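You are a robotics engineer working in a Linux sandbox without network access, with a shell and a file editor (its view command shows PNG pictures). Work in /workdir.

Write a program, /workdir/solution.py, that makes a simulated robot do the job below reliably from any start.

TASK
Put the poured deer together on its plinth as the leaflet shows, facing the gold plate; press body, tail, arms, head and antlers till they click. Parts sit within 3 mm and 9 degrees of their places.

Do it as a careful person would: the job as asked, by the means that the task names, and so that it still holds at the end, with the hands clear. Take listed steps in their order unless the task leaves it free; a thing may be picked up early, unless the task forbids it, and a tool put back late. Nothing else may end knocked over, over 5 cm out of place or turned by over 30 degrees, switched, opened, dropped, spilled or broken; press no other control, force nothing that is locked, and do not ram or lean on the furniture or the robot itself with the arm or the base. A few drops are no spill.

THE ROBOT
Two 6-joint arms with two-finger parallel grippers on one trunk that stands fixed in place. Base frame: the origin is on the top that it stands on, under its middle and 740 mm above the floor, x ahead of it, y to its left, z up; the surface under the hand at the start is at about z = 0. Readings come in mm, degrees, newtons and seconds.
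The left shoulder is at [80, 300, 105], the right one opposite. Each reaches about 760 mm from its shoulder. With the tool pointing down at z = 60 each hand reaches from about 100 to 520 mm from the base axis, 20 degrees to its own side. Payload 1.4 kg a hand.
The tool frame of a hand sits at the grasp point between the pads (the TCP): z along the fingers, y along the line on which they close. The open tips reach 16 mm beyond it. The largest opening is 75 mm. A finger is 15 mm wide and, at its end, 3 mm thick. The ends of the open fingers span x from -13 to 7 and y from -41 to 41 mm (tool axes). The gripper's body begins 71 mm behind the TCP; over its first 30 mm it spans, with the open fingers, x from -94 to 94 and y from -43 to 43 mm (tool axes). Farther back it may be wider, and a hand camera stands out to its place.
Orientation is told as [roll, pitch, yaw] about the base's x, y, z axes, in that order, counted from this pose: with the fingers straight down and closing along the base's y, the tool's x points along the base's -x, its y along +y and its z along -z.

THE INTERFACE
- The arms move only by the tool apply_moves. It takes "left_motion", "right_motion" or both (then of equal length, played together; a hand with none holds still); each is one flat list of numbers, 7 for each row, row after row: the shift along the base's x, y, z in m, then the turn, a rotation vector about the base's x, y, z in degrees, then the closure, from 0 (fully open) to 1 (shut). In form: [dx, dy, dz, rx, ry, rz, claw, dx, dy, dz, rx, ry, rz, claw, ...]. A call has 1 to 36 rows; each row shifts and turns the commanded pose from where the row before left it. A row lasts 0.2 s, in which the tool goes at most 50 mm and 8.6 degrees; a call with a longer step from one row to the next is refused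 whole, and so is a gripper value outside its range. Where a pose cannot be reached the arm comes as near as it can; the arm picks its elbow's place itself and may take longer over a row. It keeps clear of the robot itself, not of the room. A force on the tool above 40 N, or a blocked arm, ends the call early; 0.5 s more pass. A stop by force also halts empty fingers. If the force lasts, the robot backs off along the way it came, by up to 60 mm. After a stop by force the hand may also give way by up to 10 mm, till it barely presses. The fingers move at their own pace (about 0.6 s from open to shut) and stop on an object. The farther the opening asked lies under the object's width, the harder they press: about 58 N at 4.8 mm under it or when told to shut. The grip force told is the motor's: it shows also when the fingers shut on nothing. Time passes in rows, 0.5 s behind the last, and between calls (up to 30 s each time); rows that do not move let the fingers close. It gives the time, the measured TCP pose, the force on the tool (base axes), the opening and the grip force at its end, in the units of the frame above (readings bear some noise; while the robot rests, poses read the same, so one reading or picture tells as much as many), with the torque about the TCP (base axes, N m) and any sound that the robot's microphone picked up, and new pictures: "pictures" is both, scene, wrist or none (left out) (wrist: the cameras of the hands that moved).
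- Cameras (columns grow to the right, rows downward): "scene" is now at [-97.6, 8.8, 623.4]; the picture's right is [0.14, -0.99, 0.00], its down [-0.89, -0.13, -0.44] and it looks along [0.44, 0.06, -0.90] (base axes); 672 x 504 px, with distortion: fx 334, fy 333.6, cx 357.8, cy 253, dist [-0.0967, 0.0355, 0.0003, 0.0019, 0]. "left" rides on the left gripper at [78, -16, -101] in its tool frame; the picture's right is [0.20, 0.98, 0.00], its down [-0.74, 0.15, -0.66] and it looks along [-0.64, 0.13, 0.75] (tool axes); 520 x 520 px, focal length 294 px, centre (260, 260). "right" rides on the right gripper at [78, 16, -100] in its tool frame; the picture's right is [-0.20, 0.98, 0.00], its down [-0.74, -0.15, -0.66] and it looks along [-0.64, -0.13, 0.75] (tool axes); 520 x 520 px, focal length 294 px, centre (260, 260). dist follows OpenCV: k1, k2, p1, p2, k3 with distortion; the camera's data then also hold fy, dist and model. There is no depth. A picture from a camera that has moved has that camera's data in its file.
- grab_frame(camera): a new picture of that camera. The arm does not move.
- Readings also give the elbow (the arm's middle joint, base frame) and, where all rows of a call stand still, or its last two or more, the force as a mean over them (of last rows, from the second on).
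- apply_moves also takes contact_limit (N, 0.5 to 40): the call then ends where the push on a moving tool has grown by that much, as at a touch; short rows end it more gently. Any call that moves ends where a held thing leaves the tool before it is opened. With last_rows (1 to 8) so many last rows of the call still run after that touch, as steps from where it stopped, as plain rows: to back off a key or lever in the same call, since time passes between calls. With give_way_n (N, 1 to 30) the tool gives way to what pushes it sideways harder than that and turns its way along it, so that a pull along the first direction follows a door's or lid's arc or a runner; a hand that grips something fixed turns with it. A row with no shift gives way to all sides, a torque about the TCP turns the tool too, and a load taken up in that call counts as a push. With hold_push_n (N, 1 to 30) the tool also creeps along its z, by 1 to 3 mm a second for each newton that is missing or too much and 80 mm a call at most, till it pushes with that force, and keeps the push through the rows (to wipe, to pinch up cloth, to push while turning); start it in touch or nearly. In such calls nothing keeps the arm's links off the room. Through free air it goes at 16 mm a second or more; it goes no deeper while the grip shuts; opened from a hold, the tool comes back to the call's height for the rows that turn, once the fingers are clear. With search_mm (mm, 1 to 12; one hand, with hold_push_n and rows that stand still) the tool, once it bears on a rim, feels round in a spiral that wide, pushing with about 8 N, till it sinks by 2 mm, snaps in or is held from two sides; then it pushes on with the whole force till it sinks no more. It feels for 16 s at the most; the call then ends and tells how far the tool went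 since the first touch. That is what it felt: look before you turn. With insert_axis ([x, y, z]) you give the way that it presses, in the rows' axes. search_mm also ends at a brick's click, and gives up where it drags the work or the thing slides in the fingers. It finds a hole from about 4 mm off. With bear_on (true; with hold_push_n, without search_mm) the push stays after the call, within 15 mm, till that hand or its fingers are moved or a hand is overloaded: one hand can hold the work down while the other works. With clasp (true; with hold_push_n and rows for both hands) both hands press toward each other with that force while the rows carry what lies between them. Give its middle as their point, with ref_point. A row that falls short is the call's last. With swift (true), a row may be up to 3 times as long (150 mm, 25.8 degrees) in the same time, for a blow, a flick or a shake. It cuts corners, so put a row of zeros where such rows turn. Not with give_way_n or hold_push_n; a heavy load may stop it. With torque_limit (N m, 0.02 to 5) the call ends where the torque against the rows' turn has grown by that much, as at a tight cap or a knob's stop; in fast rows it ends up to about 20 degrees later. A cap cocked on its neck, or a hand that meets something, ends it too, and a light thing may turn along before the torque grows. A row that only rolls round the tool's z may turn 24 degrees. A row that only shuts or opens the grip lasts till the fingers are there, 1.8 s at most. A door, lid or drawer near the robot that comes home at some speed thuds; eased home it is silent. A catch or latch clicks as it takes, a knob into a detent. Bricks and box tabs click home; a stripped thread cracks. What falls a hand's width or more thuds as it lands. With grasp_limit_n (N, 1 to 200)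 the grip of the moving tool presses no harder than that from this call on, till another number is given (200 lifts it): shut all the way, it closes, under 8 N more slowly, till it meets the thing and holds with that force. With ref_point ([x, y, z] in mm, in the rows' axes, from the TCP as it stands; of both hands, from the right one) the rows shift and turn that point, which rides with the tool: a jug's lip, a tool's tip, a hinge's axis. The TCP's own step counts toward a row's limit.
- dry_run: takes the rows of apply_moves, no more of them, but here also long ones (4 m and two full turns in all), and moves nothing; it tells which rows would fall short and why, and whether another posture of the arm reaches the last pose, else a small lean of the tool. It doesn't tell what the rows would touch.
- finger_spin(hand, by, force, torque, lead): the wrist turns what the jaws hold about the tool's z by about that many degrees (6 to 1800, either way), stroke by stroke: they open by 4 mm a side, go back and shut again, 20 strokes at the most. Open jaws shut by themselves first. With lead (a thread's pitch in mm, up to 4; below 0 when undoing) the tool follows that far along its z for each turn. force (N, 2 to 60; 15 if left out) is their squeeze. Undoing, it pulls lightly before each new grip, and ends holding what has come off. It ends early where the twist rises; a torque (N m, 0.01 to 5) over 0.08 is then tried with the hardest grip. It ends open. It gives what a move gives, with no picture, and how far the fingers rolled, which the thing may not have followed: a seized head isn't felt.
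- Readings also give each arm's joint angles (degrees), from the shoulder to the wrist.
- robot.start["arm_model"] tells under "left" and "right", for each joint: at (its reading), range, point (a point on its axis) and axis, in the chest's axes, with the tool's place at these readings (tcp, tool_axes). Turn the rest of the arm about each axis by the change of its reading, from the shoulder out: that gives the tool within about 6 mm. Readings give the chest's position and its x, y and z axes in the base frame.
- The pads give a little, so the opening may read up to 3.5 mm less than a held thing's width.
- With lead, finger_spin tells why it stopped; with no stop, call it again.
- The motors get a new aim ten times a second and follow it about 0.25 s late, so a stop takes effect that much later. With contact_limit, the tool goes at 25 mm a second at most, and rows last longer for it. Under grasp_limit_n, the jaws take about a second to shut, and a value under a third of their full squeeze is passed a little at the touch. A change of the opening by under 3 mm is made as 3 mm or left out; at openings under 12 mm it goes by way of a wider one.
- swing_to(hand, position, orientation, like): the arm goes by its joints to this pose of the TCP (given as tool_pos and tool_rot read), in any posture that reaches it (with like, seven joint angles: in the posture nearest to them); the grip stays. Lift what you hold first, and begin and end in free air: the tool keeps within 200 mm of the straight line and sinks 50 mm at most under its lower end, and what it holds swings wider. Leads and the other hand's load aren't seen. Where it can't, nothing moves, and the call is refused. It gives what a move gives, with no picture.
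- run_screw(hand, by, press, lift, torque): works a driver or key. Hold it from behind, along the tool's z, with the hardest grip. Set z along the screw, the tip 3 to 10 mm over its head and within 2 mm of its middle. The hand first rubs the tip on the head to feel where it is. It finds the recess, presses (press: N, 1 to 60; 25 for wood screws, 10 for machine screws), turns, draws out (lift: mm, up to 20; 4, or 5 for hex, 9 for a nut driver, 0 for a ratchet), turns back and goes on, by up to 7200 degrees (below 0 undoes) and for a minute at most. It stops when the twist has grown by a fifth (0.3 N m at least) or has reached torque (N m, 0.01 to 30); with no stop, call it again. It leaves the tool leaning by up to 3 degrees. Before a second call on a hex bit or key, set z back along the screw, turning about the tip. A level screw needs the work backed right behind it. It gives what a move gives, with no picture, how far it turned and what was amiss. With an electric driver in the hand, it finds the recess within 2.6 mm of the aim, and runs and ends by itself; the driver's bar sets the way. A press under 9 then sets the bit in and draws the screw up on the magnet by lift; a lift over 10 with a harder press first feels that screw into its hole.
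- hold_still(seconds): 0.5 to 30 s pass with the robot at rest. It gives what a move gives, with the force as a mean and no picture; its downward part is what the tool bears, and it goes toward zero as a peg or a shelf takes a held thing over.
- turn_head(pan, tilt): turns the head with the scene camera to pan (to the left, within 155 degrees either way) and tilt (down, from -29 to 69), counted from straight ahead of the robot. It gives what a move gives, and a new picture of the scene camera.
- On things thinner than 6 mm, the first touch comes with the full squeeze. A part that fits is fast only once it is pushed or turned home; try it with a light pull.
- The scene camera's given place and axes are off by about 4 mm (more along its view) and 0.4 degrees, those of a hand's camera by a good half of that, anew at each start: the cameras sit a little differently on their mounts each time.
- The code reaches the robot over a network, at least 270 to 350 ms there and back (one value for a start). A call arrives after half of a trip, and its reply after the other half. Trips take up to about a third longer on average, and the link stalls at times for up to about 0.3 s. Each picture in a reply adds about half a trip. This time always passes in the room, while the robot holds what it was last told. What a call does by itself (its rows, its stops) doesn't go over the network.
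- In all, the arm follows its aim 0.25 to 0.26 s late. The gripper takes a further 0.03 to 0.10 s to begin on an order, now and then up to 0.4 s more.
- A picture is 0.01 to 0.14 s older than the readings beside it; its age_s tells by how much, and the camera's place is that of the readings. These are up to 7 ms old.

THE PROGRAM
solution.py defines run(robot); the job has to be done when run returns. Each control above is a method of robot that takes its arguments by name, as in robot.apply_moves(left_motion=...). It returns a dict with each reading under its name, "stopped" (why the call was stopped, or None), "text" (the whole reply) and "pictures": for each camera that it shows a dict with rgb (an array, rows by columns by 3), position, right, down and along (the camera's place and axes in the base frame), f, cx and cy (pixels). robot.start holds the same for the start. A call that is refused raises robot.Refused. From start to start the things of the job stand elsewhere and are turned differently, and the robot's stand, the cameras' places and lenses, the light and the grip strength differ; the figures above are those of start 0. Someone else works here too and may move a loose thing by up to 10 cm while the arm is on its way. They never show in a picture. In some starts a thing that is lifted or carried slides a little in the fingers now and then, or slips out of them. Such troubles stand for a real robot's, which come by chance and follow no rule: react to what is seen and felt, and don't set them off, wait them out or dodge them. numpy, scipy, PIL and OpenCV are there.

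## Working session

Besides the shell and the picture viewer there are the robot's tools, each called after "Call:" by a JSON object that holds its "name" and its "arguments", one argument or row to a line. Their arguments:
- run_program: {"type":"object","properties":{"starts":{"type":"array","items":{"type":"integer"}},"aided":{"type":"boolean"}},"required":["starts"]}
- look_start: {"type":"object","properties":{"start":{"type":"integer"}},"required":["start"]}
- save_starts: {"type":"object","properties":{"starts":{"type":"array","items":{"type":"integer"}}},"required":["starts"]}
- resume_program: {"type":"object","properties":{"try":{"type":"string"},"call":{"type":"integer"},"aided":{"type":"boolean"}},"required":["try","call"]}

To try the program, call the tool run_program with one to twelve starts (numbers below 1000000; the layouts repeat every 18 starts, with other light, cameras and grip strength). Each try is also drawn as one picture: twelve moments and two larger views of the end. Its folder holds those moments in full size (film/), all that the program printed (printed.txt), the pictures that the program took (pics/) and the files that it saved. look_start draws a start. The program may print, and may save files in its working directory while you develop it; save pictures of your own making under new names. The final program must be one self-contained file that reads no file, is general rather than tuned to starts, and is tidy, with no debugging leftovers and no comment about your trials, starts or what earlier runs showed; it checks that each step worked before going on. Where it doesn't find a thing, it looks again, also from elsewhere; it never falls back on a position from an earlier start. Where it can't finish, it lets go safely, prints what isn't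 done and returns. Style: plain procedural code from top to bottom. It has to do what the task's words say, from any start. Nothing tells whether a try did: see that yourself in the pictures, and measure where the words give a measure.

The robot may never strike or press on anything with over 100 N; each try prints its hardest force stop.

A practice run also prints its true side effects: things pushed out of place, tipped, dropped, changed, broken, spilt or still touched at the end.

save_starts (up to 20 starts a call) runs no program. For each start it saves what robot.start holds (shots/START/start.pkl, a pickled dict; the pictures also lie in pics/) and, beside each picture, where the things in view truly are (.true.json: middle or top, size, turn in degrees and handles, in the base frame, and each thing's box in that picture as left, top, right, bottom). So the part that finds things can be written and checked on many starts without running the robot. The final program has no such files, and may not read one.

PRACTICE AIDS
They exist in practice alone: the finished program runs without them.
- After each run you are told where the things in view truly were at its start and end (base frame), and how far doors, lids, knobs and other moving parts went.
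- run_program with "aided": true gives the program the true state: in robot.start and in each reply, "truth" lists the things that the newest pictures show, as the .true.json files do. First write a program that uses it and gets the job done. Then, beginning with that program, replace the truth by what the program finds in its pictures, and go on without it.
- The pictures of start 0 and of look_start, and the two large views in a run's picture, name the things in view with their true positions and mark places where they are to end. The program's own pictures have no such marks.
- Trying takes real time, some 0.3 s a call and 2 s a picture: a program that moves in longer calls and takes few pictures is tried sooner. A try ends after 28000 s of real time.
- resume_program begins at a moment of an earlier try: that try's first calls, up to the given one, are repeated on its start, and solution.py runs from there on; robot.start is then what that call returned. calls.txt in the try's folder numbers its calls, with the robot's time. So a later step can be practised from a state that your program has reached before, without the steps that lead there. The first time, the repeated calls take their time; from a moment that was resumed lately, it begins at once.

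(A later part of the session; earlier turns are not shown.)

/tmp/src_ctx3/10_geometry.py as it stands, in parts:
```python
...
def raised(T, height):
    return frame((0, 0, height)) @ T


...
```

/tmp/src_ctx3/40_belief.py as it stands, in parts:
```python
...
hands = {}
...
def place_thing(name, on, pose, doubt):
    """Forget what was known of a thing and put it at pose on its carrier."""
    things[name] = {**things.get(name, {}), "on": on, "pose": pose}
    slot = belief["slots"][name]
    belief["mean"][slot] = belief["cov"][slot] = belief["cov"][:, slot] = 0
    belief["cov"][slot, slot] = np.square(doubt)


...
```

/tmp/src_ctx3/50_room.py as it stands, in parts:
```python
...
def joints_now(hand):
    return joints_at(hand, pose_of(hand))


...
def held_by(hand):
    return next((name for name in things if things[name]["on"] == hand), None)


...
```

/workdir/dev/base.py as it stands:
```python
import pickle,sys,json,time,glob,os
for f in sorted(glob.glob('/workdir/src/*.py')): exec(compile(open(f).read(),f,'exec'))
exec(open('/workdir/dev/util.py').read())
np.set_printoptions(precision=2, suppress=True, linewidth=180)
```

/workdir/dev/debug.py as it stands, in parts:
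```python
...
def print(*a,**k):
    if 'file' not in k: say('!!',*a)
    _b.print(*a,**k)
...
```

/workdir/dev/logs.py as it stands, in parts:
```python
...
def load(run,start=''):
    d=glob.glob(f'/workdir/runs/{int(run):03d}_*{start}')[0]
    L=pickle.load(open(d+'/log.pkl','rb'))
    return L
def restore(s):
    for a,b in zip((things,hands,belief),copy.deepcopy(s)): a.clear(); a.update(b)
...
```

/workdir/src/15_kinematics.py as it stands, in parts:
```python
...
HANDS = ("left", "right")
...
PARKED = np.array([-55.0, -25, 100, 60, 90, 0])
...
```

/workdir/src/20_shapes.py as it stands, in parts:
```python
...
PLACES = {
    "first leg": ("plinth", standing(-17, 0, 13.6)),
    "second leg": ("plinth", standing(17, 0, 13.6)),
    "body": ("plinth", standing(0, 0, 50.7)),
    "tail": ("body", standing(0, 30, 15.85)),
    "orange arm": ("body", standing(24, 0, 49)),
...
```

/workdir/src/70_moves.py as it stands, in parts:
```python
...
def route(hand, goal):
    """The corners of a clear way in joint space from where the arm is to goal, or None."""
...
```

```bash
cd /workdir && export OMP_NUM_THREADS=1 OPENBLAS_NUM_THREADS=1 && (python dev/sim.py 1 0 1 2 3 4 5 6 7 8 9 10 11 12 13 14 15 16 17 > /tmp/sim1.txt 2>&1 &) ; cat > dev/t7.py <<'EOF'
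exec(open('/workdir/dev/logs.py').read())
for st,c,h in ((100,117,'right'),(110,648,'left'),(101,641,'right')):
    L=load(30,st); restore([e for e in L if e['call']<=c][-1]['after'])
    if st==101: place_thing('head','body',raised(PLACES['head'][1],6),np.ones(6)); hands[h]['width']=60
    t=time.time(); r=route(h,PARKED); print(st,None if r is None else r.round(),time.time()-t)
# successive looks
L=load(30,104); n=0; tt=0; kinds=[]
_w=way_through
def way_through(hand,nodes,margin,high):
    r=_w(hand,nodes,margin,high)
    if r is not None: kinds.append((margin,bool(high),len(r)))
    return r
for a,b in list(zip(L,L[1:]))[:70]:
    for h in HANDS:
        restore(b['before']); goal=joints_now(h); restore(a['after'])
        if np.abs(goal-joints_now(h)).max()>25 and not held_by(h):
            t=time.time(); r=route(h,goal); tt+=time.time()-t; n+=1
            if r is None: kinds.append(None)
from collections import Counter
print(n,tt/n,Counter(kinds))
EOF
python dev/t7.py
```

```text
100 [[ 86.  40.  62.  56. 108.  39.]
 [ 61.  18.  61.  63. 119.  55.]
 [-55. -25. 100.  60.  90.   0.]] 0.07304954528808594
110 [[ 28. -25. 101.  87.  96.  21.]
 [ 28. -33. 101.  87.  96.  21.]
 [-55. -25. 100.  60.  90.   0.]] 0.10530877113342285
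101 [[ 81.  63.  14.  79. 135.  57.]
 [ 81.  55.  14.  79. 135.  57.]
 [-55. -25. 100.  60.  90.   0.]] 0.24053525924682617
36 0.23932782146665785 Counter({(12, True, 3): 16, (12, True, 2): 15, (12, True, 4): 3, (12, False, 4): 1, (12, False, 2): 1})
```

```bash
cd /workdir; cat /tmp/sim1.txt | tail -40; ps aux | grep -c "sim.py"; wc -l src/*.py dev/debug.py; cat dev/debug.py
```

```text
0 7 file (1)L14>14|sele (0)L0>0|bo (1)R14>15|ta (1)R0>1|orar (10)L7>R>9|grar (10)R19>L>9|co (3)R14>15|he (5)L23>21|goan (1)R19>21|blan (4)L50>48 29
2
   119 src/10_geometry.py
   106 src/15_kinematics.py
   171 src/20_shapes.py
   195 src/30_vision.py
   250 src/40_belief.py
   124 src/50_room.py
   293 src/52_finding.py
    74 src/55_grasps.py
   356 src/60_plans.py
   202 src/70_moves.py
   451 src/75_looking.py
   283 src/80_handling.py
   151 src/90_job.py
    95 dev/debug.py
  2870 total
# ---- development hooks
import pickle as _pickle, time as _time, copy as _copy, traceback as _tb
np.set_printoptions(precision=1, suppress=True, linewidth=200)
DBG={'calls':0,'truth':[], 'log':[], 'reply':None,'t0':_time.time()}
_out=open('out.txt','w')
def say(*a): print(f"[{DBG['calls']}]",*a,file=_out,flush=True)
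import builtins as _b
def print(*a,**k):
    if 'file' not in k: say('!!',*a)
    _b.print(*a,**k)
class _Spy:
    def __init__(s,robot): s._r=robot; s.start=robot.start; s.Refused=robot.Refused
    def __getattr__(s,k):
        f=getattr(s._r,k)
        def g(**kw):
            r=f(**kw); DBG['calls']+=1
            if k=='apply_moves': DBG['reply']=r
            DBG.setdefault('moves',[]).append((DBG['calls'],k,kw,{a:b for a,b in r.items() if a not in ('pictures',)}))
            if r.get('truth'): DBG['truth']=r['truth']
            for c,p in (r.get('pictures') or {}).items(): DBG.setdefault('pics',{})[c]=(DBG['calls'],p)
            extra=[l for l in r['text'].split('\n') if not l.startswith(('truth','The true','picture','left_','right_','time_s','chest','head pan','left joints','right joints','stops so far')) and l.strip()]
            txt=' | '.join(extra).replace('the force on the tool changed by as much as was asked; the commanded pose now lies on the row\'s line, as far along as the tool got','touch')
            if k!='grab_frame' and txt : say('  ~',txt[:200])
            return r
        return g
def snapshot(): return _copy.deepcopy((things,hands,belief))
def restore(s):
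    for a,b in zip((things,hands,belief),_copy.deepcopy(s)): a.clear(); a.update(b)
def short(n): return n if n in HANDS else ''.join(w[:2] for w in n.split()) if ' ' in n else n[:4]
def _slim(s):
    s[2]['cov']=s[2]['cov'].astype(np.float64); return s
def hook(name,before=None,after=None):
    f=globals()[name]
    def g(*a,**k):
        x=before(*a,**k) if before else None
        r=f(*a,**k)
        if after: after(r,x,*a,**k)
        return r
    globals()[name]=g
def _after_study(met,before,views,*a,**k):
    if DBG.get('replay') or a: return
    DBG['log'].append({'call':DBG['calls'],'pics':{h:DBG['pics'][h] for h in views},'before':before,'after':snapshot(),'truth':DBG['truth'],'met':met})
    say('look',''.join(h[0] for h in views),' '.join(f'{short(n)}:{100*s.mean():.0f}' for n,s in met.items() if len(s)))
hook('study',lambda *a,**k:snapshot(),_after_study)
def _plan(p,t,name,shunned):
    if p is None: say('plan',name,None); return
    tilt=lambda P:int(angle_between((P@p['grasp'])[:3,2],-UP))
    say('plan',name,p['hand'],'to',p.get('to','PRESS'),round(p['cost'],1),'pad',apply(p['grasp'],(-1,0,9)).round(0),'tilt',tilt(pose_of(name)),
        tilt(pose_of(p['to'])@p['pose']) if p.get('to','left') not in HANDS else '',f'{_time.process_time()-t:.0f}s')
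for _n in ('plan_carry','plan_press'): hook(_n,lambda *a:_time.process_time(),_plan)
def _F(hand): return DBG['reply'].get(hand+'_force')
hook('lower',lambda robot,hand,goal:say('above',difference(pose_of(hand),goal(0))),lambda r,x,robot,hand,goal:say('down',difference(pose_of(hand),goal(0)),'F',_F(hand)))
hook('grip',lambda robot,hand,name,grasp,width:difference(pose_of(hand),pose_of(name)@grasp),lambda r,x,robot,hand,name,grasp,width:say('grip',name,x,round(width,1),hands[hand]['width']))
def _after_lean(r,x,robot,hand,point,before,after,rows,**k):
    say('  lean',round(float(after[1])),'F',r[0].get(hand+'_force'),'w',hands[hand]['width'],'drift',r[2],'moved',difference(pose_of(hand),DBG['p0']))
hook('lean_on',None,_after_lean)
for _n in ('press','wiggle'): hook(_n,lambda robot,hand,name:DBG.update(p0=pose_of(hand)))
def _after_take(met,x,views,names):
    if len(names)==1 and len(views)==2 and 'link_arms' in [f.name for f in _tb.extract_stack()]:
        DBG['log'].append({'call':DBG['calls'],'pics':{h:DBG['pics'][h] for h in views},'before':x,'after':snapshot(),'truth':DBG['truth'],'met':met})
        say('link',{k:round(v.mean(),2) for k,v in met.items()})
hook('take_in',lambda *a:snapshot(),_after_take)
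hook('leave',None,lambda r,x,robot,hand,name,on,c:say('left',name,'on',on,difference(things[name]['pose'],PLACES[name][1]) if name in PLACES and on==PLACES[name][0] else ''))
hook('inspect_in_rack',None,lambda r,x,robot,name:say('rack',name,r,things[name]['pose'][:3,3],turn_vector(things[name]['pose'])))
hook('seek',lambda robot,name:say('seek',name))
def _slid(r,x,views):
    for n,T in x.items():
        d=difference(things[n]['pose'],T)
        if share_of(r,n)<0.8 or np.linalg.norm(d)>6: say('held',n,'%.2f'%share_of(r,n),'moved',d)
hook('study_with_loads',lambda views:{held_by(h):things[held_by(h)]['pose'].copy() for h in views if held_by(h)},_slid)

def _scene(v,x,robot): DBG.setdefault('scenes',[]).append((DBG['calls'],snapshot(),{k:(cv2.imencode('.png',a)[1] if k=='rgb' else a) for k,a in DBG['pics']['scene'][1].items()}))
hook('scene_view',None,_scene)
def _pre_again(before,views,name,pose): DBG['replay']=True
def _post_again(r,x,before,views,name,pose):
    DBG['replay']=False; say('  again',name,r[0].round(2).tolist(),'up',pose_of(name)[2,:3].round(2).tolist(),'moved',difference(pose_of(name),pose))
hook('study_again',_pre_again,_post_again)
def _hv(views,x,robot,*c):
    if {'inspect_fallen','clues'}&{f.name for f in _tb.extract_stack()}:
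        DBG['log'].append({'call':DBG['calls'],'pics':{h:DBG['pics'][h] for h in views},'before':snapshot(),'after':snapshot(),'truth':DBG['truth'],'met':{},'fallen':True})
hook('hand_views',None,_hv)
hook('settle_on_pose',None,lambda r,x,before,views,name:say('  settled',len(views),'fit %.2f lead %.2f'%r))
hook('bore_vote',None,lambda r,x,view,T:say('  bore %.2f'%r))
def _pre_fallen(robot,name,clue): say('clue',name,middle_of(name,pose_of(name)),None if clue is None else clue.get('hand','scene')); return _time.process_time()
def _after_fallen(r,t,robot,name,clue):
    tr=[(x['centre'],x.get('tilt'),x.get('yaw')) for x in DBG['truth'] if kind_of(name) in x['name'] and np.linalg.norm(np.array(x['centre'])-middle_of(name,pose_of(name)))<40]
    say('FALLEN',name,r,middle_of(name,pose_of(name)),'up',pose_of(name)[2,:3].round(2).tolist(),'tilt',int(angle_between(pose_of(name)[:3,2],UP)),'low',round(apply(pose_of(name),SHAPES[name]['corners'])[:,2].min(),1),things[name]['on'],'truth',tr,f'{_time.process_time()-t:.0f}s')
hook('inspect_fallen',_pre_fallen,_after_fallen)
def dump():
    for e in DBG['log']:
        e['pics']={h:(c,{k:(cv2.imencode('.png',v)[1] if k=='rgb' else v) for k,v in p.items()}) for h,(c,p) in e['pics'].items()}
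    _pickle.dump(DBG['log'],open('log.pkl','wb'))
    _pickle.dump(DBG['moves'],open('moves.pkl','wb'))
    _pickle.dump(DBG.get('scenes'),open('scenes.pkl','wb'))
    say('real time',int(_time.time()-DBG['t0']),'cpu',int(_time.process_time()))
```

```bash
cd /workdir; cat src/80_handling.py src/90_job.py
```

```text
# ---------------------------------------------------------------- handling parts

GRIP_N, FULL_GRIP, TOUCH_N, WIGGLE_N, MOST_N = 40, 200, 5, 6, 35
PUSHES = (12, 17, 22, 27, 31, 35, 39, 43)
TWISTS = (0, 3, 6, 2, -2, -6, -2, 3, 0)
SEATED_DOUBT = (0.25, 0.25, 0.25, 0.7, 0.7, 1.5)
LET_GO_DOUBT = (1, 1, 1.5, 3, 3, 3)
FEELERS = ((0, 0), (0, 0), (1.2, 0), (-1.2, 0), (0, 1.2), (0, -1.2))


def reach_for(robot, hand, name, grasp, width, cameras):
    """Bring the open fingers round a part, steering by pictures."""
    open_in_the_clear(robot, hand, width + 2 * FINGER_GAP)
    add_doubt(bottom_of(name), HELD_DOUBT / 2 if things[name]["on"] in HANDS else MOVED_DOUBT)
    for back in (BACK_OFF + 45, BACK_OFF):
        q = joints_at(hand, backed(pose_of(name) @ grasp, back))
        if back == BACK_OFF or room_at(hand, q) > 3 and free_gaps(hand, q[None], hands[hand]["width"])[0] > 8:
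            travel(robot, hand, q)
            expect(look(robot, *cameras), name)
    settle(robot, hand, backed(pose_of(name) @ grasp, BACK_OFF), 1.2)
    glide(robot, hand, pose_of(name) @ grasp, 7)
    look(robot, *cameras)
    settle(robot, hand, pose_of(name) @ grasp, 0.7)
    if np.linalg.norm(difference(pose_of(name) @ grasp, pose_of(hand))[:3]) > 3:
        raise Trouble(f"the {hand} hand does not get round the {name}")


def grip(robot, hand, name, grasp, width):
    """Shut the fingers on a part."""
    pose = inverse(pose_of(hand)) @ pose_of(name)
    hands[hand]["closure"] = 1.0
    drive(robot, hand, [REST], grasp_limit_n=GRIP_N)
    if not max(width - 5.5, 2) < hands[hand]["width"] < width + 1.7:
        set_opening(robot, hand, max(width, hands[hand]["width"]) + 2 * FINGER_GAP)
        raise Trouble(f"the fingers missed the {name}")
    place_thing(name, hand, frame((0, -(pose @ grasp)[1, 3], 0)) @ pose, HELD_DOUBT)
    things[name].update(width=width, fallen=False)


def let_go(robot, hand, width):
    set_opening(robot, hand, width + 2 * FINGER_GAP)
    back_away(robot, hand)


def pick(robot, name, plan):
    hand, lift, stood = plan["hand"], lift_for(name), (things[name]["on"], things[name]["pose"])
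    park(robot, other(hand))
    reach_for(robot, hand, name, plan["grasp"], plan["width"], [hand])
    grip(robot, hand, name, plan["grasp"], plan["width"])
    start = pose_of(hand)
    glide(robot, hand, raised(start, lift + 2), 5)
    seen = look(robot, hand)
    if stood[0] == "rack" and "rack" not in seen:
        lower(robot, hand, lambda height: raised(start, height + 5))
        place_thing(name, *stood, LET_GO_DOUBT)
        let_go(robot, hand, plan["width"])
        raise Trouble(f"the rack came up with the {name}")
    expect(seen, name)


def hand_over(robot, name, plan):
    giver, taker = plan["hand"], plan["to"]
    park(robot, taker)
    travel(robot, giver, joints_at(giver, plan["pose"] @ plan["grasp"]))
    reach_for(robot, taker, name, plan["hold"], plan["span"], HANDS)
    grip(robot, taker, name, plan["hold"], plan["span"])
    let_go(robot, giver, plan["width"])
    expect(look(robot, *HANDS), name)


def hidden_shares(hand, name, rays):
    """For each of the rays, the share of a held part that other things or its hand hide from that side."""
    points = apply(pose_of(name), skin(name)[::len(skin(name)) // 40])
    sight = points[None, :, None] - rays[:, None, None] * np.arange(3, 90, 3)[:, None]
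    sight = np.concatenate([sight, np.zeros(sight.shape[:3] + (1,))], -1).reshape(-1, sight.shape[2], 4)
    gaps = np.minimum(gaps_to_things(sight, poses_without(name), 2), gaps_to_arm(sight, hand, joints_now(hand)[None], hands[hand]["width"]))
    return (gaps < 0).reshape(len(rays), -1).mean(1)


def post_watcher(robot, hand, name, on, poses):
    """Bring the other hand's camera to watch a part from the side while the hand goes through the poses. Gives the cameras."""
    point, own = pose_of(name)[:3, 3] - 4 * UP, pose_of((hand, "camera"))[:3, 3]
    sides = np.array([about(2, azimuth) @ about(1, dip)[:, 0] for azimuth in range(0, 360, 12) for dip in (14, 26, 40, 55)])
    hidden = hidden_shares(hand, name, sides)

    def dislike(rays):
        shunned = 2 * (rays @ unit(point - own)) ** 2 + 1.5 * (rays @ poses[0][:3, 1]) ** 2
        return from_above(22)(rays) + shunned + 5 * hidden[np.argmax(rays @ sides.T, 1)]

    q = viewing_joints(other(hand), point, 150, dislike, [name, on], [joints_at(hand, T) for T in poses])
    if q is None or route(other(hand), q) is None:
        return [hand]
    travel(robot, other(hand), q)
    return list(HANDS)


def lower(robot, hand, goal):
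    """Lower the hand through the poses goal(height) until it meets resistance. Gives the height that is left."""
    level = (pose_of(hand) - goal(0))[2, 3]
    while True:
        target = level - 12 if level > 17 else -6
        reply = drive(robot, hand, steps_along(hand, straight_line(hand, goal(target), 1.5)), contact_limit=TOUCH_N)
        before, level = level, (pose_of(hand) - goal(0))[2, 3]
        if reply["stopped"]:
            return level
        if target < 0 or level > before - 6:
            drive(robot, hand, [np.r_[0, 0, max(level - target - 2, 0), 0, 0, 0]])
            return level


def pressing_pose(hand, T, point, force, give=1):
    """The pose to ask for so that the tool, read at T, presses straight down at its point; with give 0, the pose then read.

    The joints are springs: to press with a force, each is told to go on by as much as that force bends it.
    """
    q = joints_for(hand, T)
    torques = push_torques(hand, q, point)
    return tool_at(hand, q + force * (give * torques / JOINT_SPRINGS + np.r_[0, arm_error(hand)[SAG] * torques[1:5], 0]))


def lean_on(robot, hand, point, before, after, rows, **options):
    """Go from one state, a pose and a downward force, toward another.

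    Gives the reply, the state that was reached, and how far the point then lies from where that state has it.
    """
    way = difference(after[0], before[0])
    states = [(nudged(before[0], share * way), before[1] + share * (after[1] - before[1])) for share in np.linspace(0, 1, rows + 1)]
    reply = drive(robot, hand, steps_through([pressing_pose(hand, T, point, force) for T, force in states]), **options)
    short_row = re.search(r"out of reach\D*(\d+)", reply["text"])
    state = states[int(short_row[1]) - 1] if short_row else after
    return reply, state, apply(hands[hand]["read"], point) - apply(pressing_pose(hand, state[0], point, state[1], 0), point)


def wiggle(robot, hand, name):
    """Twist a part that sticks at the mouth of its hole to and fro under a light push, until it sinks."""
    start, point = hands[hand]["read"], things[name]["pose"][:3, 3]
    axis, state = frame(apply(start, point)), (start, 0)
    for twist in TWISTS:
        twisted = axis @ standing(0, 0, 0, twist) @ inverse(axis) @ start
        if twist and joint_room(joints_for(hand, twisted)) < 3:
            continue
        reply, state, drift = lean_on(robot, hand, point, state, (twisted, WIGGLE_N), 3)
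        if reply["stopped"]:
            return
        if drift[2] < -2:
            break
    lean_on(robot, hand, point, state, (raised(state[0], min(drift[2], 0)), 0), 3)


def insert(robot, hand, name, goal, level, deep_enough, cameras):
    """Line a held part up over its place by pictures and lower it in; where it sticks, try again a little aside."""
    for feeler in FEELERS:
        aside = frame(pose_of(name)[:3, :2] @ feeler * (1, 1, 0))
        for _ in range(3):
            settle(robot, hand, aside @ goal(level + 3), 0.6)
            expect(look(robot, *cameras), name)
            if np.linalg.norm(difference(aside @ goal(level + 3), pose_of(hand))[:2]) < 1:
                break
        level = lower(robot, hand, lambda height: aside @ goal(height))
        if level > min(deep_enough, 5):
            wiggle(robot, hand, name)
            bottom = raised(pose_of(hand), (goal(0) - pose_of(hand))[2, 3])
            level = lower(robot, hand, lambda height: raised(bottom, height))
        if level < deep_enough:
            return
        add_doubt(name, HELD_DOUBT / 2)
        add_doubt("plinth", MOVED_DOUBT / 2)
    raise Trouble(f"the {name} does not go in")


def press(robot, hand, name):
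    """Press a held part straight down in its place, harder and harder, until it clicks."""
    park(robot, other(hand))
    start, point = hands[hand]["read"], things[name]["pose"][:3, 3]
    state, sunk = (start, 0), 0
    for force in np.unique(np.minimum(PUSHES, hardest_push(hand, joints_for(hand, start), point))):
        reply, state, drift = lean_on(robot, hand, point, state, (raised(start, -sunk), force), 5, grasp_limit_n=FULL_GRIP)
        if reply["stopped"]:
            return
        sunk = np.clip(sunk - drift[2], 0, CATCH[kind_of(name)] + 3)
        if has_clicked(name) or state[1] < force or np.hypot(*drift[:2]) > 6 or np.linalg.norm(reply[hand + "_force"]) > MOST_N:
            break
    lean_on(robot, hand, point, state, (raised(start, -sunk), 2), 10)


def has_clicked(name):
    return belief["clicks"] > things[name].get("clicks before", np.inf)


def leave(robot, hand, name, on, cameras):
    """Let go of a part that has been set down, and see how it stands."""
    width = things[name]["width"]
    add_doubt(name, HELD_DOUBT)
    if on:
        add_doubt(bottom_of(on), MOVED_DOUBT / 2)
    if has_clicked(name):
        place_thing(name, *PLACES[name], SEATED_DOUBT)
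    look(robot, *cameras)
    if not has_clicked(name):
        place_thing(name, on, inverse(pose_of(on)) @ pose_of(name), LET_GO_DOUBT)
    let_go(robot, hand, width)
    add_doubt(bottom_of(name), MOVED_DOUBT / 2)
    seen = look(robot, *cameras)
    if not has_clicked(name):
        expect(seen, name)


def put(robot, name, plan):
    """Set a held part down on the table, in the rack or in its place."""
    hand, on, pose = plan["hand"], plan["to"], plan["pose"]
    mouth = MOUTH[kind_of(name)] if on else 0
    catch = CATCH.get(kind_of(name), 0) if on and on == PLACES[name][0] else 0
    seat = PLACES[name][1] if catch else pose

    def goal(height):
        return raised(pose_of(on) @ seat, height) @ inverse(things[name]["pose"])

    park(robot, other(hand))
    add_doubt(name, HELD_DOUBT / 2)
    if on:
        add_doubt(bottom_of(on), MOVED_DOUBT)
    for height in (mouth + 45, mouth + 7):
        q = joints_at(hand, goal(height))
        if height == mouth + 7 or room_at(hand, q) > 3 and free_gaps(hand, q[None], hands[hand]["width"])[0] > 12:
            travel(robot, hand, q)
            expect(look(robot, hand), name, on)
    lowest = arm_balls(hand, joints_at(hand, goal(catch))[None], hands[hand]["width"])
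    if gaps_to_things(lowest, poses_without(name))[0] < -1:
        raise Trouble(f"the {name} has slid too far in the fingers")
    cameras = [hand]
    if on:
        cameras = post_watcher(robot, hand, name, on, [*map(goal, np.linspace(mouth + 7, 0, 3)), backed(goal(0), BACK_OFF)])
    insert(robot, hand, name, goal, mouth, catch + 2.2 if on else 5, cameras)
    if catch and np.allclose(pose, seat) and not has_clicked(name):
        press(robot, hand, name)
        cameras = [hand]
        if not has_clicked(name) and not (name in look(robot, hand) and sits_in_place(name)):
            raise Trouble(f"the {name} does not go in")
    leave(robot, hand, name, on, cameras)
    if on is None and pose[2, 2] > 0.99:
        place_thing(name, None, standing(*pose_of(name)[:2, 3], 0, heading(pose_of(name)[:3, 0])), table_doubt(name, pose, 2))


def press_home(robot, name, plan):
    """Take a new hold of a part that stands in its place, and press it."""
    hand, host = plan["hand"], things[name]["on"]
    park(robot, other(hand))
    reach_for(robot, hand, name, plan["grasp"], plan["width"], [hand])
    grip(robot, hand, name, plan["grasp"], plan["width"])
    press(robot, hand, name)
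    leave(robot, hand, name, host, [hand])
    if not has_clicked(name):
        raise Trouble(f"the {name} does not click")


def shove(robot, name, plan):
    """Push a part over the table with the fingertips."""
    hand = plan["hand"]
    park(robot, other(hand))
    reach_for(robot, hand, name, plan["grasp"], SHOVING_WIDTH, [hand])
    start = pose_of(hand)
    drive(robot, hand, steps_along(hand, straight_line(hand, frame(plan["shift"]) @ start, 4)), contact_limit=2 * TOUCH_N)
    place_thing(name, None, frame((pose_of(hand) - start)[:3, 3] * (1, 1, 0)) @ pose_of(name), FALLEN_DOUBT)
    things[name]["fallen"] = True
    back_away(robot, hand)


def lay_down(robot, hand):
    """Set what a hand holds down on a clear spot, whichever way up it hangs."""
    name = held_by(hand)
    corners, width = apply(things[name]["pose"], SHAPES[name]["corners"]), things[name]["width"]
    park(robot, other(hand))
    for tilt, spot in product((0, 25, 50), free_spots(name)):
        T = frame((*spot, 0), tool_axes(heading(spot - arm_base(hand)[:2]), tilt))
        T = raised(T, -min(apply(T, corners)[:, 2].min(), apply(T, (0, 0, 16))[2]))
        q = joints_at(hand, np.array([raised(T, LIFT), raised(T, -6), backed(T, BACK_OFF)]))
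        if room_at(hand, q).min() > 4 and free_gaps(hand, q[:1], width + 2 * FINGER_GAP)[0] > 8:
            travel(robot, hand, q[0])
            lower(robot, hand, lambda height: raised(T, height))
            mark_fallen(name)
            let_go(robot, hand, width)
            return
    raise Trouble(f"there is no room to put the {name} down")
# ---------------------------------------------------------------- the job

MOST_STEPS, MOST_TROUBLES = 45, 16


def is_home(name):
    if things[name]["on"] != PLACES[name][0]:
        return False
    aside, high, angle = misfit(name)
    return has_clicked(name) if kind_of(name) in CATCH else aside < 2 and high < 2 and angle < 5


def awaits_press(name):
    return things[name]["on"] == PLACES[name][0] and kind_of(name) in CATCH and sits_in_place(name)


def free_hands(robot):
    """Take both hands out of whatever they are close to."""
    for hand in HANDS:
        drive(robot, hand, [REST] * 3)
    for hand in HANDS:
        name = held_by(hand)
        if name in PLACES and (has_clicked(name) or sits_in_place(name)):
            host, place = PLACES[name]
            place_thing(name, host, place if has_clicked(name) else inverse(pose_of(host)) @ pose_of(name), LET_GO_DOUBT)
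            let_go(robot, hand, things[name]["width"])
        elif not name and gaps_to_things(padded(balls_now(hand)[None]), poses_without())[0] < 4:
            back_away(robot, hand)
    for hand in filter(held_by, HANDS):
        q = joints_at(hand, np.array([raised(pose_of(hand), height) for height in range(0, 64, 4)]))
        clear = (free_gaps(hand, q, hands[hand]["width"]) > 6) | (room_at(hand, q) < 2)
        if not clear[0]:
            glide(robot, hand, raised(pose_of(hand), 4 * np.argmax(np.r_[clear, True])), 4)


def recover(robot, name):
    """After a step has gone wrong: free the hands, and make sure of where the part and its place are."""
    free_hands(robot)
    if has_clicked(name):
        place_thing(name, *PLACES[name], SEATED_DOUBT)
        return
    park(robot, *HANDS)
    for hand in HANDS:
        if not held_by(hand):
            set_opening(robot, hand, OPENING)
    check_table(robot, name if has_fallen(name) else None)
    for thing in dict.fromkeys(("plinth", bottom_of(name))):
        if thing in ("plinth", "rack") and things[thing]["on"] is None and not confirm(robot, thing):
            seek_with_load(robot, thing)
    if things[name]["on"] in HANDS:
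        add_doubt(name, HELD_DOUBT)
        if name in look(robot, things[name]["on"]):
            return
        lay_down(robot, things[name]["on"])
    fell_from = things[name].pop("fell_from", None)
    if fell_from is not None and name in PLACES and misfit(name, fell_from)[0] < 5:
        place_thing(name, PLACES[name][0], raised(PLACES[name][1], CATCH.get(kind_of(name), 0)), LET_GO_DOUBT)
    elif fell_from is not None:
        place_thing(name, None, fell_from, FALLEN_DOUBT)
    if things[name]["on"] is None and has_fallen(name) or not confirm(robot, name):
        things[name]["fallen"] = has_fallen(name) or things[name]["on"] is not None or "lay" in things[name]
        seek(robot, name)


def carry_on(robot, name, plan):
    """Do the first stretch of a plan."""
    holder = things[name]["on"]
    if plan is None and holder in HANDS:
        lay_down(robot, holder)
        seek(robot, name)
    elif plan is None:
        raise Trouble(f"there is no way to take hold of the {name}")
    elif "shift" in plan:
        shove(robot, name, plan)
        raise Trouble(f"the {name} had to be pushed to where it can be taken hold of")
    elif "to" not in plan:
        press_home(robot, name, plan)
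    elif holder not in HANDS:
        pick(robot, name, plan)
    elif plan["to"] in HANDS:
        hand_over(robot, name, plan)
    else:
        put(robot, name, plan)


def bring(robot, name):
    """Bring a part home, step by step, planning anew from what is seen after each."""
    shunned, troubles, unsure = [], 0, False
    if kind_of(name) in CATCH:
        things[name]["clicks before"] = belief["clicks"]
    for step in range(MOST_STEPS):
        plan = None
        try:
            if unsure:
                recover(robot, name)
            elif step == 0:
                check_table(robot)
            unsure = False
            if is_home(name):
                place_thing(name, PLACES[name][0], PLACES[name][1] if kind_of(name) != "collar" else things[name]["pose"], SEATED_DOUBT)
                return
            plan = plan_press(name, shunned) if awaits_press(name) else plan_carry(name, shunned)
            if plan is None and things[name]["on"] is None:
                plan = plan_shove(name, shunned)
            carry_on(robot, name, plan)
        except Trouble as trouble:
            print(f"{name}: {trouble}")
            shunned, troubles, unsure = shunned + [plan] * (plan is not None), troubles + (1 if plan else 3), True
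            if troubles >= MOST_TROUBLES:
                break
    raise Trouble(f"the {name} could not be brought home")


def shift_plinth(robot):
    """Move the plinth a little where the arms could hardly build on it as it stands."""
    plan = plan_plinth()
    if plan is None:
        return
    try:
        pick(robot, "plinth", plan)
        put(robot, "plinth", plan)
    except Trouble as trouble:
        print(f"plinth: {trouble}")
        recover(robot, "plinth")
        if things["plinth"]["on"] in HANDS:
            put(robot, "plinth", plan)


def withdraw(robot):
    """Put down what the hands still hold and take them out of the way."""
    try:
        free_hands(robot)
        for hand in filter(held_by, HANDS):
            lay_down(robot, hand)
        park(robot, *HANDS)
    except Trouble as trouble:
        print(f"The hands could not be cleared: {trouble}.")


def run(robot):
    left = list(PLACES)
    try:
        survey(robot)
        shift_plinth(robot)
        while left:
            bring(robot, left[0])
            left.pop(0)
    except Trouble as trouble:
        print(f"Stopping: {trouble}.")
    withdraw(robot)
    print(f"Not done: {', '.join(left)}." if left else "The deer is put together.")
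```

```bash
cd /workdir; cat src/70_moves.py; cat dev/full.py dev/drop.py dev/mk.sh
```

```text
# ---------------------------------------------------------------- moving

ROW_MM, ROW_DEGREES, MOST_ROWS, OPENING = 36, 7, 36, 75
REST = np.zeros(6)
ABOVE_ALL = 100


class Trouble(Exception):
    """A step did not work as it should."""


def row(hand, step):
    return [float(x) for x in (*np.divide(step[:3], 1000), *step[3:], hands[hand]["closure"])]


def motion(hand, steps):
    return {hand + "_motion": [x for step in steps for x in row(hand, step)]}


def mark_fallen(name):
    """Guess that a part lies on the table under where it was."""
    x, y, _ = middle_of(name, pose_of(name))
    things[name].update(fallen=True, fell_from=pose_of(name))
    place_thing(name, None, standing(x, y) @ rest_pose(name, RESTS[kind_of(name)][0]), np.ones(6))


def play(robot, **order):
    """Play rows, and note what the robot then reads, has heard and still holds."""
    try:
        reply = robot.apply_moves(**order)
    except robot.Refused as refusal:
        raise Trouble(f"a move was refused: {refusal}") from None
    belief["clicks"] += "snap" in str(reply.get("heard"))
    for hand in HANDS:
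        hands[hand]["read"], hands[hand]["width"] = read_pose(reply, hand), reply[hand + "_grip_width"]
    for hand in HANDS:
        name = held_by(hand)
        if name and hands[hand]["width"] < 1.5:
            mark_fallen(name)
            raise Trouble(f"the {name} has slipped out of the {hand} hand")
    return reply


def drive(robot, hand, steps, **options):
    """Play rows that each shift and turn the hand by one of the steps."""
    return play(robot, **motion(hand, steps), **options)


def steps_through(poses):
    return [difference(b, a) for a, b in zip(poses, poses[1:])]


def steps_along(hand, q):
    """The steps from the hand's present pose through the true joint angles q[n]."""
    return steps_through([hands[hand]["read"]] + [reading_at(hand, angles) for angles in q])


def follow(robot, hand, q):
    """Move through the joint angles q[n] in free air."""
    for first in range(0, len(q), MOST_ROWS):
        stretch = q[first:first + MOST_ROWS]
        reply = drive(robot, hand, steps_along(hand, stretch))
        short = np.linalg.norm(difference(reading_at(hand, stretch[-1]), hands[hand]["read"]))
        if reply["stopped"] or "out of reach" in reply["text"] and short > 4:
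            raise Trouble(f"the {hand} arm stopped on its way: {reply['stopped'] or 'out of reach'}")


def joint_line(hand, a, b, mm, degrees):
    """Joint angles from after a up to b, in even steps no longer than so many mm and degrees at the tool."""
    T = tool_at(hand, np.linspace(a, b, 9))
    shift = np.linalg.norm(np.diff(T[:, :3, 3], axis=0), axis=1).max()
    swing = Rotation.from_matrix(T[1:, :3, :3] @ T[:-1, :3, :3].transpose(0, 2, 1)).magnitude().max()
    return np.linspace(a, b, int(8 * max(shift / mm, np.degrees(swing) / degrees)) + 2)[1:]


def straight_line(hand, T, mm):
    """Joint angles that take the tool straight to T in steps no longer than mm."""
    start = pose_of(hand)
    way = difference(T, start)
    count = int(max(np.linalg.norm(way[:3]) / mm, np.linalg.norm(way[3:]) / min(mm / 2, ROW_DEGREES))) + 1
    q = joints_at(hand, np.array([nudged(start, way * i / count) for i in range(1, count + 1)]))
    if room_at(hand, q[-1]) < min(room_at(hand, joints_now(hand)), -6):
        raise Trouble(f"the {hand} arm does not reach that far")
    return q


def glide(robot, hand, T, mm=10):
    follow(robot, hand, straight_line(hand, T, mm))


def settle(robot, hand, T, within=0.35):
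    """Bring the tool to T in spite of the joints' friction."""
    for gain in (1, 1, 0.8, 0.8, 0.6, 0.6):
        miss = difference(T, pose_of(hand))
        if np.linalg.norm(miss * (1, 1, 0.5, 0.5, 0.5, 0.3)) < within:
            break
        glide(robot, hand, nudged(pose_of(hand), gain * miss), 5)


def set_opening(robot, hand, width):
    closure = float(np.clip(1 - width / OPENING, 0, 1))
    if closure != hands[hand]["closure"]:
        hands[hand]["closure"] = closure
        return drive(robot, hand, [REST])


def way_through(hand, nodes, margin, high):
    """The shortest way from the first node to the second that keeps the margin (mm) wherever its ends allow it, or None.

    A high way also keeps the fingers above all that someone may have pushed under them, but for a steep rise and descent.
    """
    width = hands[hand]["width"]
    gaps, room, tips = free_gaps(hand, nodes, width), room_at(hand, nodes), tool_at(hand, nodes[:2]) @ FINGERTIPS
    usable = (room > min(room[:2].min() - 0.5, 2)) & (gaps > min(gaps[:2].min() + 2, margin))
    usable[:2] = True
    nodes, gaps = nodes[usable], gaps[usable]
    lengths = np.linalg.norm((nodes[:, None] - nodes[None]) * (1, 1, 1, 0.6, 0.6, 0.3), axis=-1) + 8

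    def too_low(q):
        tip = tool_at(hand, q) @ FINGERTIPS
        floor = (tips[:, 2] + np.linalg.norm(tip[:, None, :2] - tips[:, :2], axis=-1) - 25).min(1)
        return high & (tip[:, 2] < np.minimum(floor, ABOVE_ALL))

    lengths[too_low(nodes)] = np.inf
    clear = set()
    for _ in range(150):
        before = dijkstra(lengths, indices=0, return_predecessors=True)[1]
        if before[1] < 0:
            break
        way = [1]
        while way[0]:
            way.insert(0, before[way[0]])
        for a, b in zip(way, way[1:]):
            if (a, b) not in clear:
                q = joint_line(hand, nodes[a], nodes[b], 7, 2.5)
                gone = np.arange(1, len(q) + 1)
                needed = np.minimum(np.minimum(gaps[a] + gone, gaps[b] + gone[::-1] - 1) - 1.5, margin)
                if too_low(q).any() or (free_gaps(hand, q, width) < needed).any():
                    lengths[a, b] = lengths[b, a] = np.inf
                    break
                clear.add((a, b))
        else:
            return nodes[way]
    return None


def route(hand, goal):
    """The corners of a clear way in joint space from where the arm is to goal, or None."""
    ends, chance = np.array([joints_now(hand), goal]), np.random.default_rng(0)
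    nodes = [*ends, PARKED, *chance.uniform((-60, -40, 60, -10, 60, -60), (70, 20, 130, 75, 120, 60), (40, 6))]
    for q in ends:
        T = base_error(hand, arm_error(hand)) @ tool_at(hand, q)
        nodes += [joints_at(hand, raised(backed(T, back), up)) for back, up in ((0, 25), (0, 60), (0, 120), (25, 0), (60, 0), (50, 60))]
        nodes += [q + (0, -lift, bend, 0, 0, 0) for lift, bend in ((8, 0), (20, 0), (20, 15), (40, 25))]
    for margin, high, extra in ((12, not held_by(hand), 0), (12, False, 10), (5, False, 40)):
        nodes += [q + chance.normal(0, spread, 6) for q in ends for spread in np.linspace(3, 20, extra)]
        corners = way_through(hand, np.array(nodes), margin, high)
        if corners is not None:
            return corners
    return None


def travel(robot, hand, goal):
    """Take the arm to the joint angles goal on a way that is clear of everything."""
    if np.abs(goal - joints_now(hand)).max() < 1:
        return
    corners = route(hand, goal)
    if corners is None:
        raise Trouble(f"no clear way for the {hand} arm")
    rows = []
    for a, b in zip(corners, corners[1:]):
        q = np.vstack([a, joint_line(hand, a, b, ROW_MM, ROW_DEGREES)])
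        rows += [0.6 * q[0] + 0.4 * q[1], *(q[:-1] + q[1:])[1:] / 2, 0.2 * q[-2] + 0.8 * q[-1], q[-1]]
    follow(robot, hand, rows)


def open_in_the_clear(robot, hand, width):
    """Change the opening where the fingers can't catch anything by it."""
    widths = np.linspace(hands[hand]["width"], width, 6)
    spots = [joints_now(hand) - (0, lift, 0, 0, 0, 0) for lift in (0, 8, 16, 30)]
    clear = (q for q in spots if room_at(hand, q) > 0 and free_gaps(hand, np.tile(q, (6, 1)), widths).min() > 8)
    travel(robot, hand, next(clear, PARKED))
    set_opening(robot, hand, width)


def back_away(robot, hand):
    """Draw the fingers straight back until they are clear."""
    backs = np.arange(4, 80, 4)
    q = joints_at(hand, np.array([backed(pose_of(hand), back) for back in backs]))
    gaps = np.where(room_at(hand, q) > 0.5, free_gaps(hand, q, hands[hand]["width"]), -np.inf)
    possible = np.minimum.accumulate(np.where(backs > BACK_OFF, gaps, np.inf)) > 1
    best = np.argmax(np.where(possible, np.minimum(gaps, 13) + 100 * np.minimum(backs, BACK_OFF), -np.inf))
    glide(robot, hand, backed(pose_of(hand), backs[best]), 7)


def park(robot, *arms):
    """Take arms out of the way, in an order in which they get past each other."""
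    arms = [hand for hand in arms if np.abs(PARKED - joints_now(hand)).max() > 10]
    if len(arms) == 2 and route(arms[0], PARKED) is None:
        arms.reverse()
    for hand in arms:
        travel(robot, hand, PARKED)
_run=run
def run(robot):
    try: _run(_Spy(robot))
    except Exception: say(_tb.format_exc()); raise
    finally: dump()
_run=run
_rng=None; _dropped=set(); _follow=follow
DROP=['first leg','body','tail','orange arm','collar','head','gold antler','blue antler']
def follow(robot,hand,q):
    name=held_by(hand)
    if name in DROP and name not in _dropped and len(q)>=10 and _tb.extract_stack()[-2].name=='travel':
        _dropped.add(name); n=_rng.integers(3,len(q))
        _follow(robot,hand,q[:n]); say('DROP',name,'from',pose_of(name)[:3,3],'up',pose_of(name)[2,:3])
        hands[hand]['closure']=float(1-(things[name]['width']+8)/75); drive(robot,hand,[REST]*4)
        hands[hand]['closure']=1.0; drive(robot,hand,[REST]*4)
        raise Trouble('forced drop')
    return _follow(robot,hand,q)
def run(robot):
    global _rng
    _rng=np.random.default_rng(int(abs(robot.start['left_tool_pos'][2]*10+robot.start['right_tool_pos'][2]*1000)))
    DROP[:]=[n for n in ['first leg','body','tail','orange arm','green arm','collar','head','gold antler','blue antler'] if _rng.uniform()<{'first leg':0.1,'body':0.15,'tail':0.35,'collar':0.7,'head':0.6}.get(n,0.4)]; say('will drop',DROP)
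    try: _run(_Spy(robot))
    except Exception: say(_tb.format_exc()); raise
    finally: dump()
#!/bin/bash
cd /workdir; cat src/*.py dev/debug.py dev/$1.py > solution.py; python -m py_compile solution.py && wc -l solution.py
```

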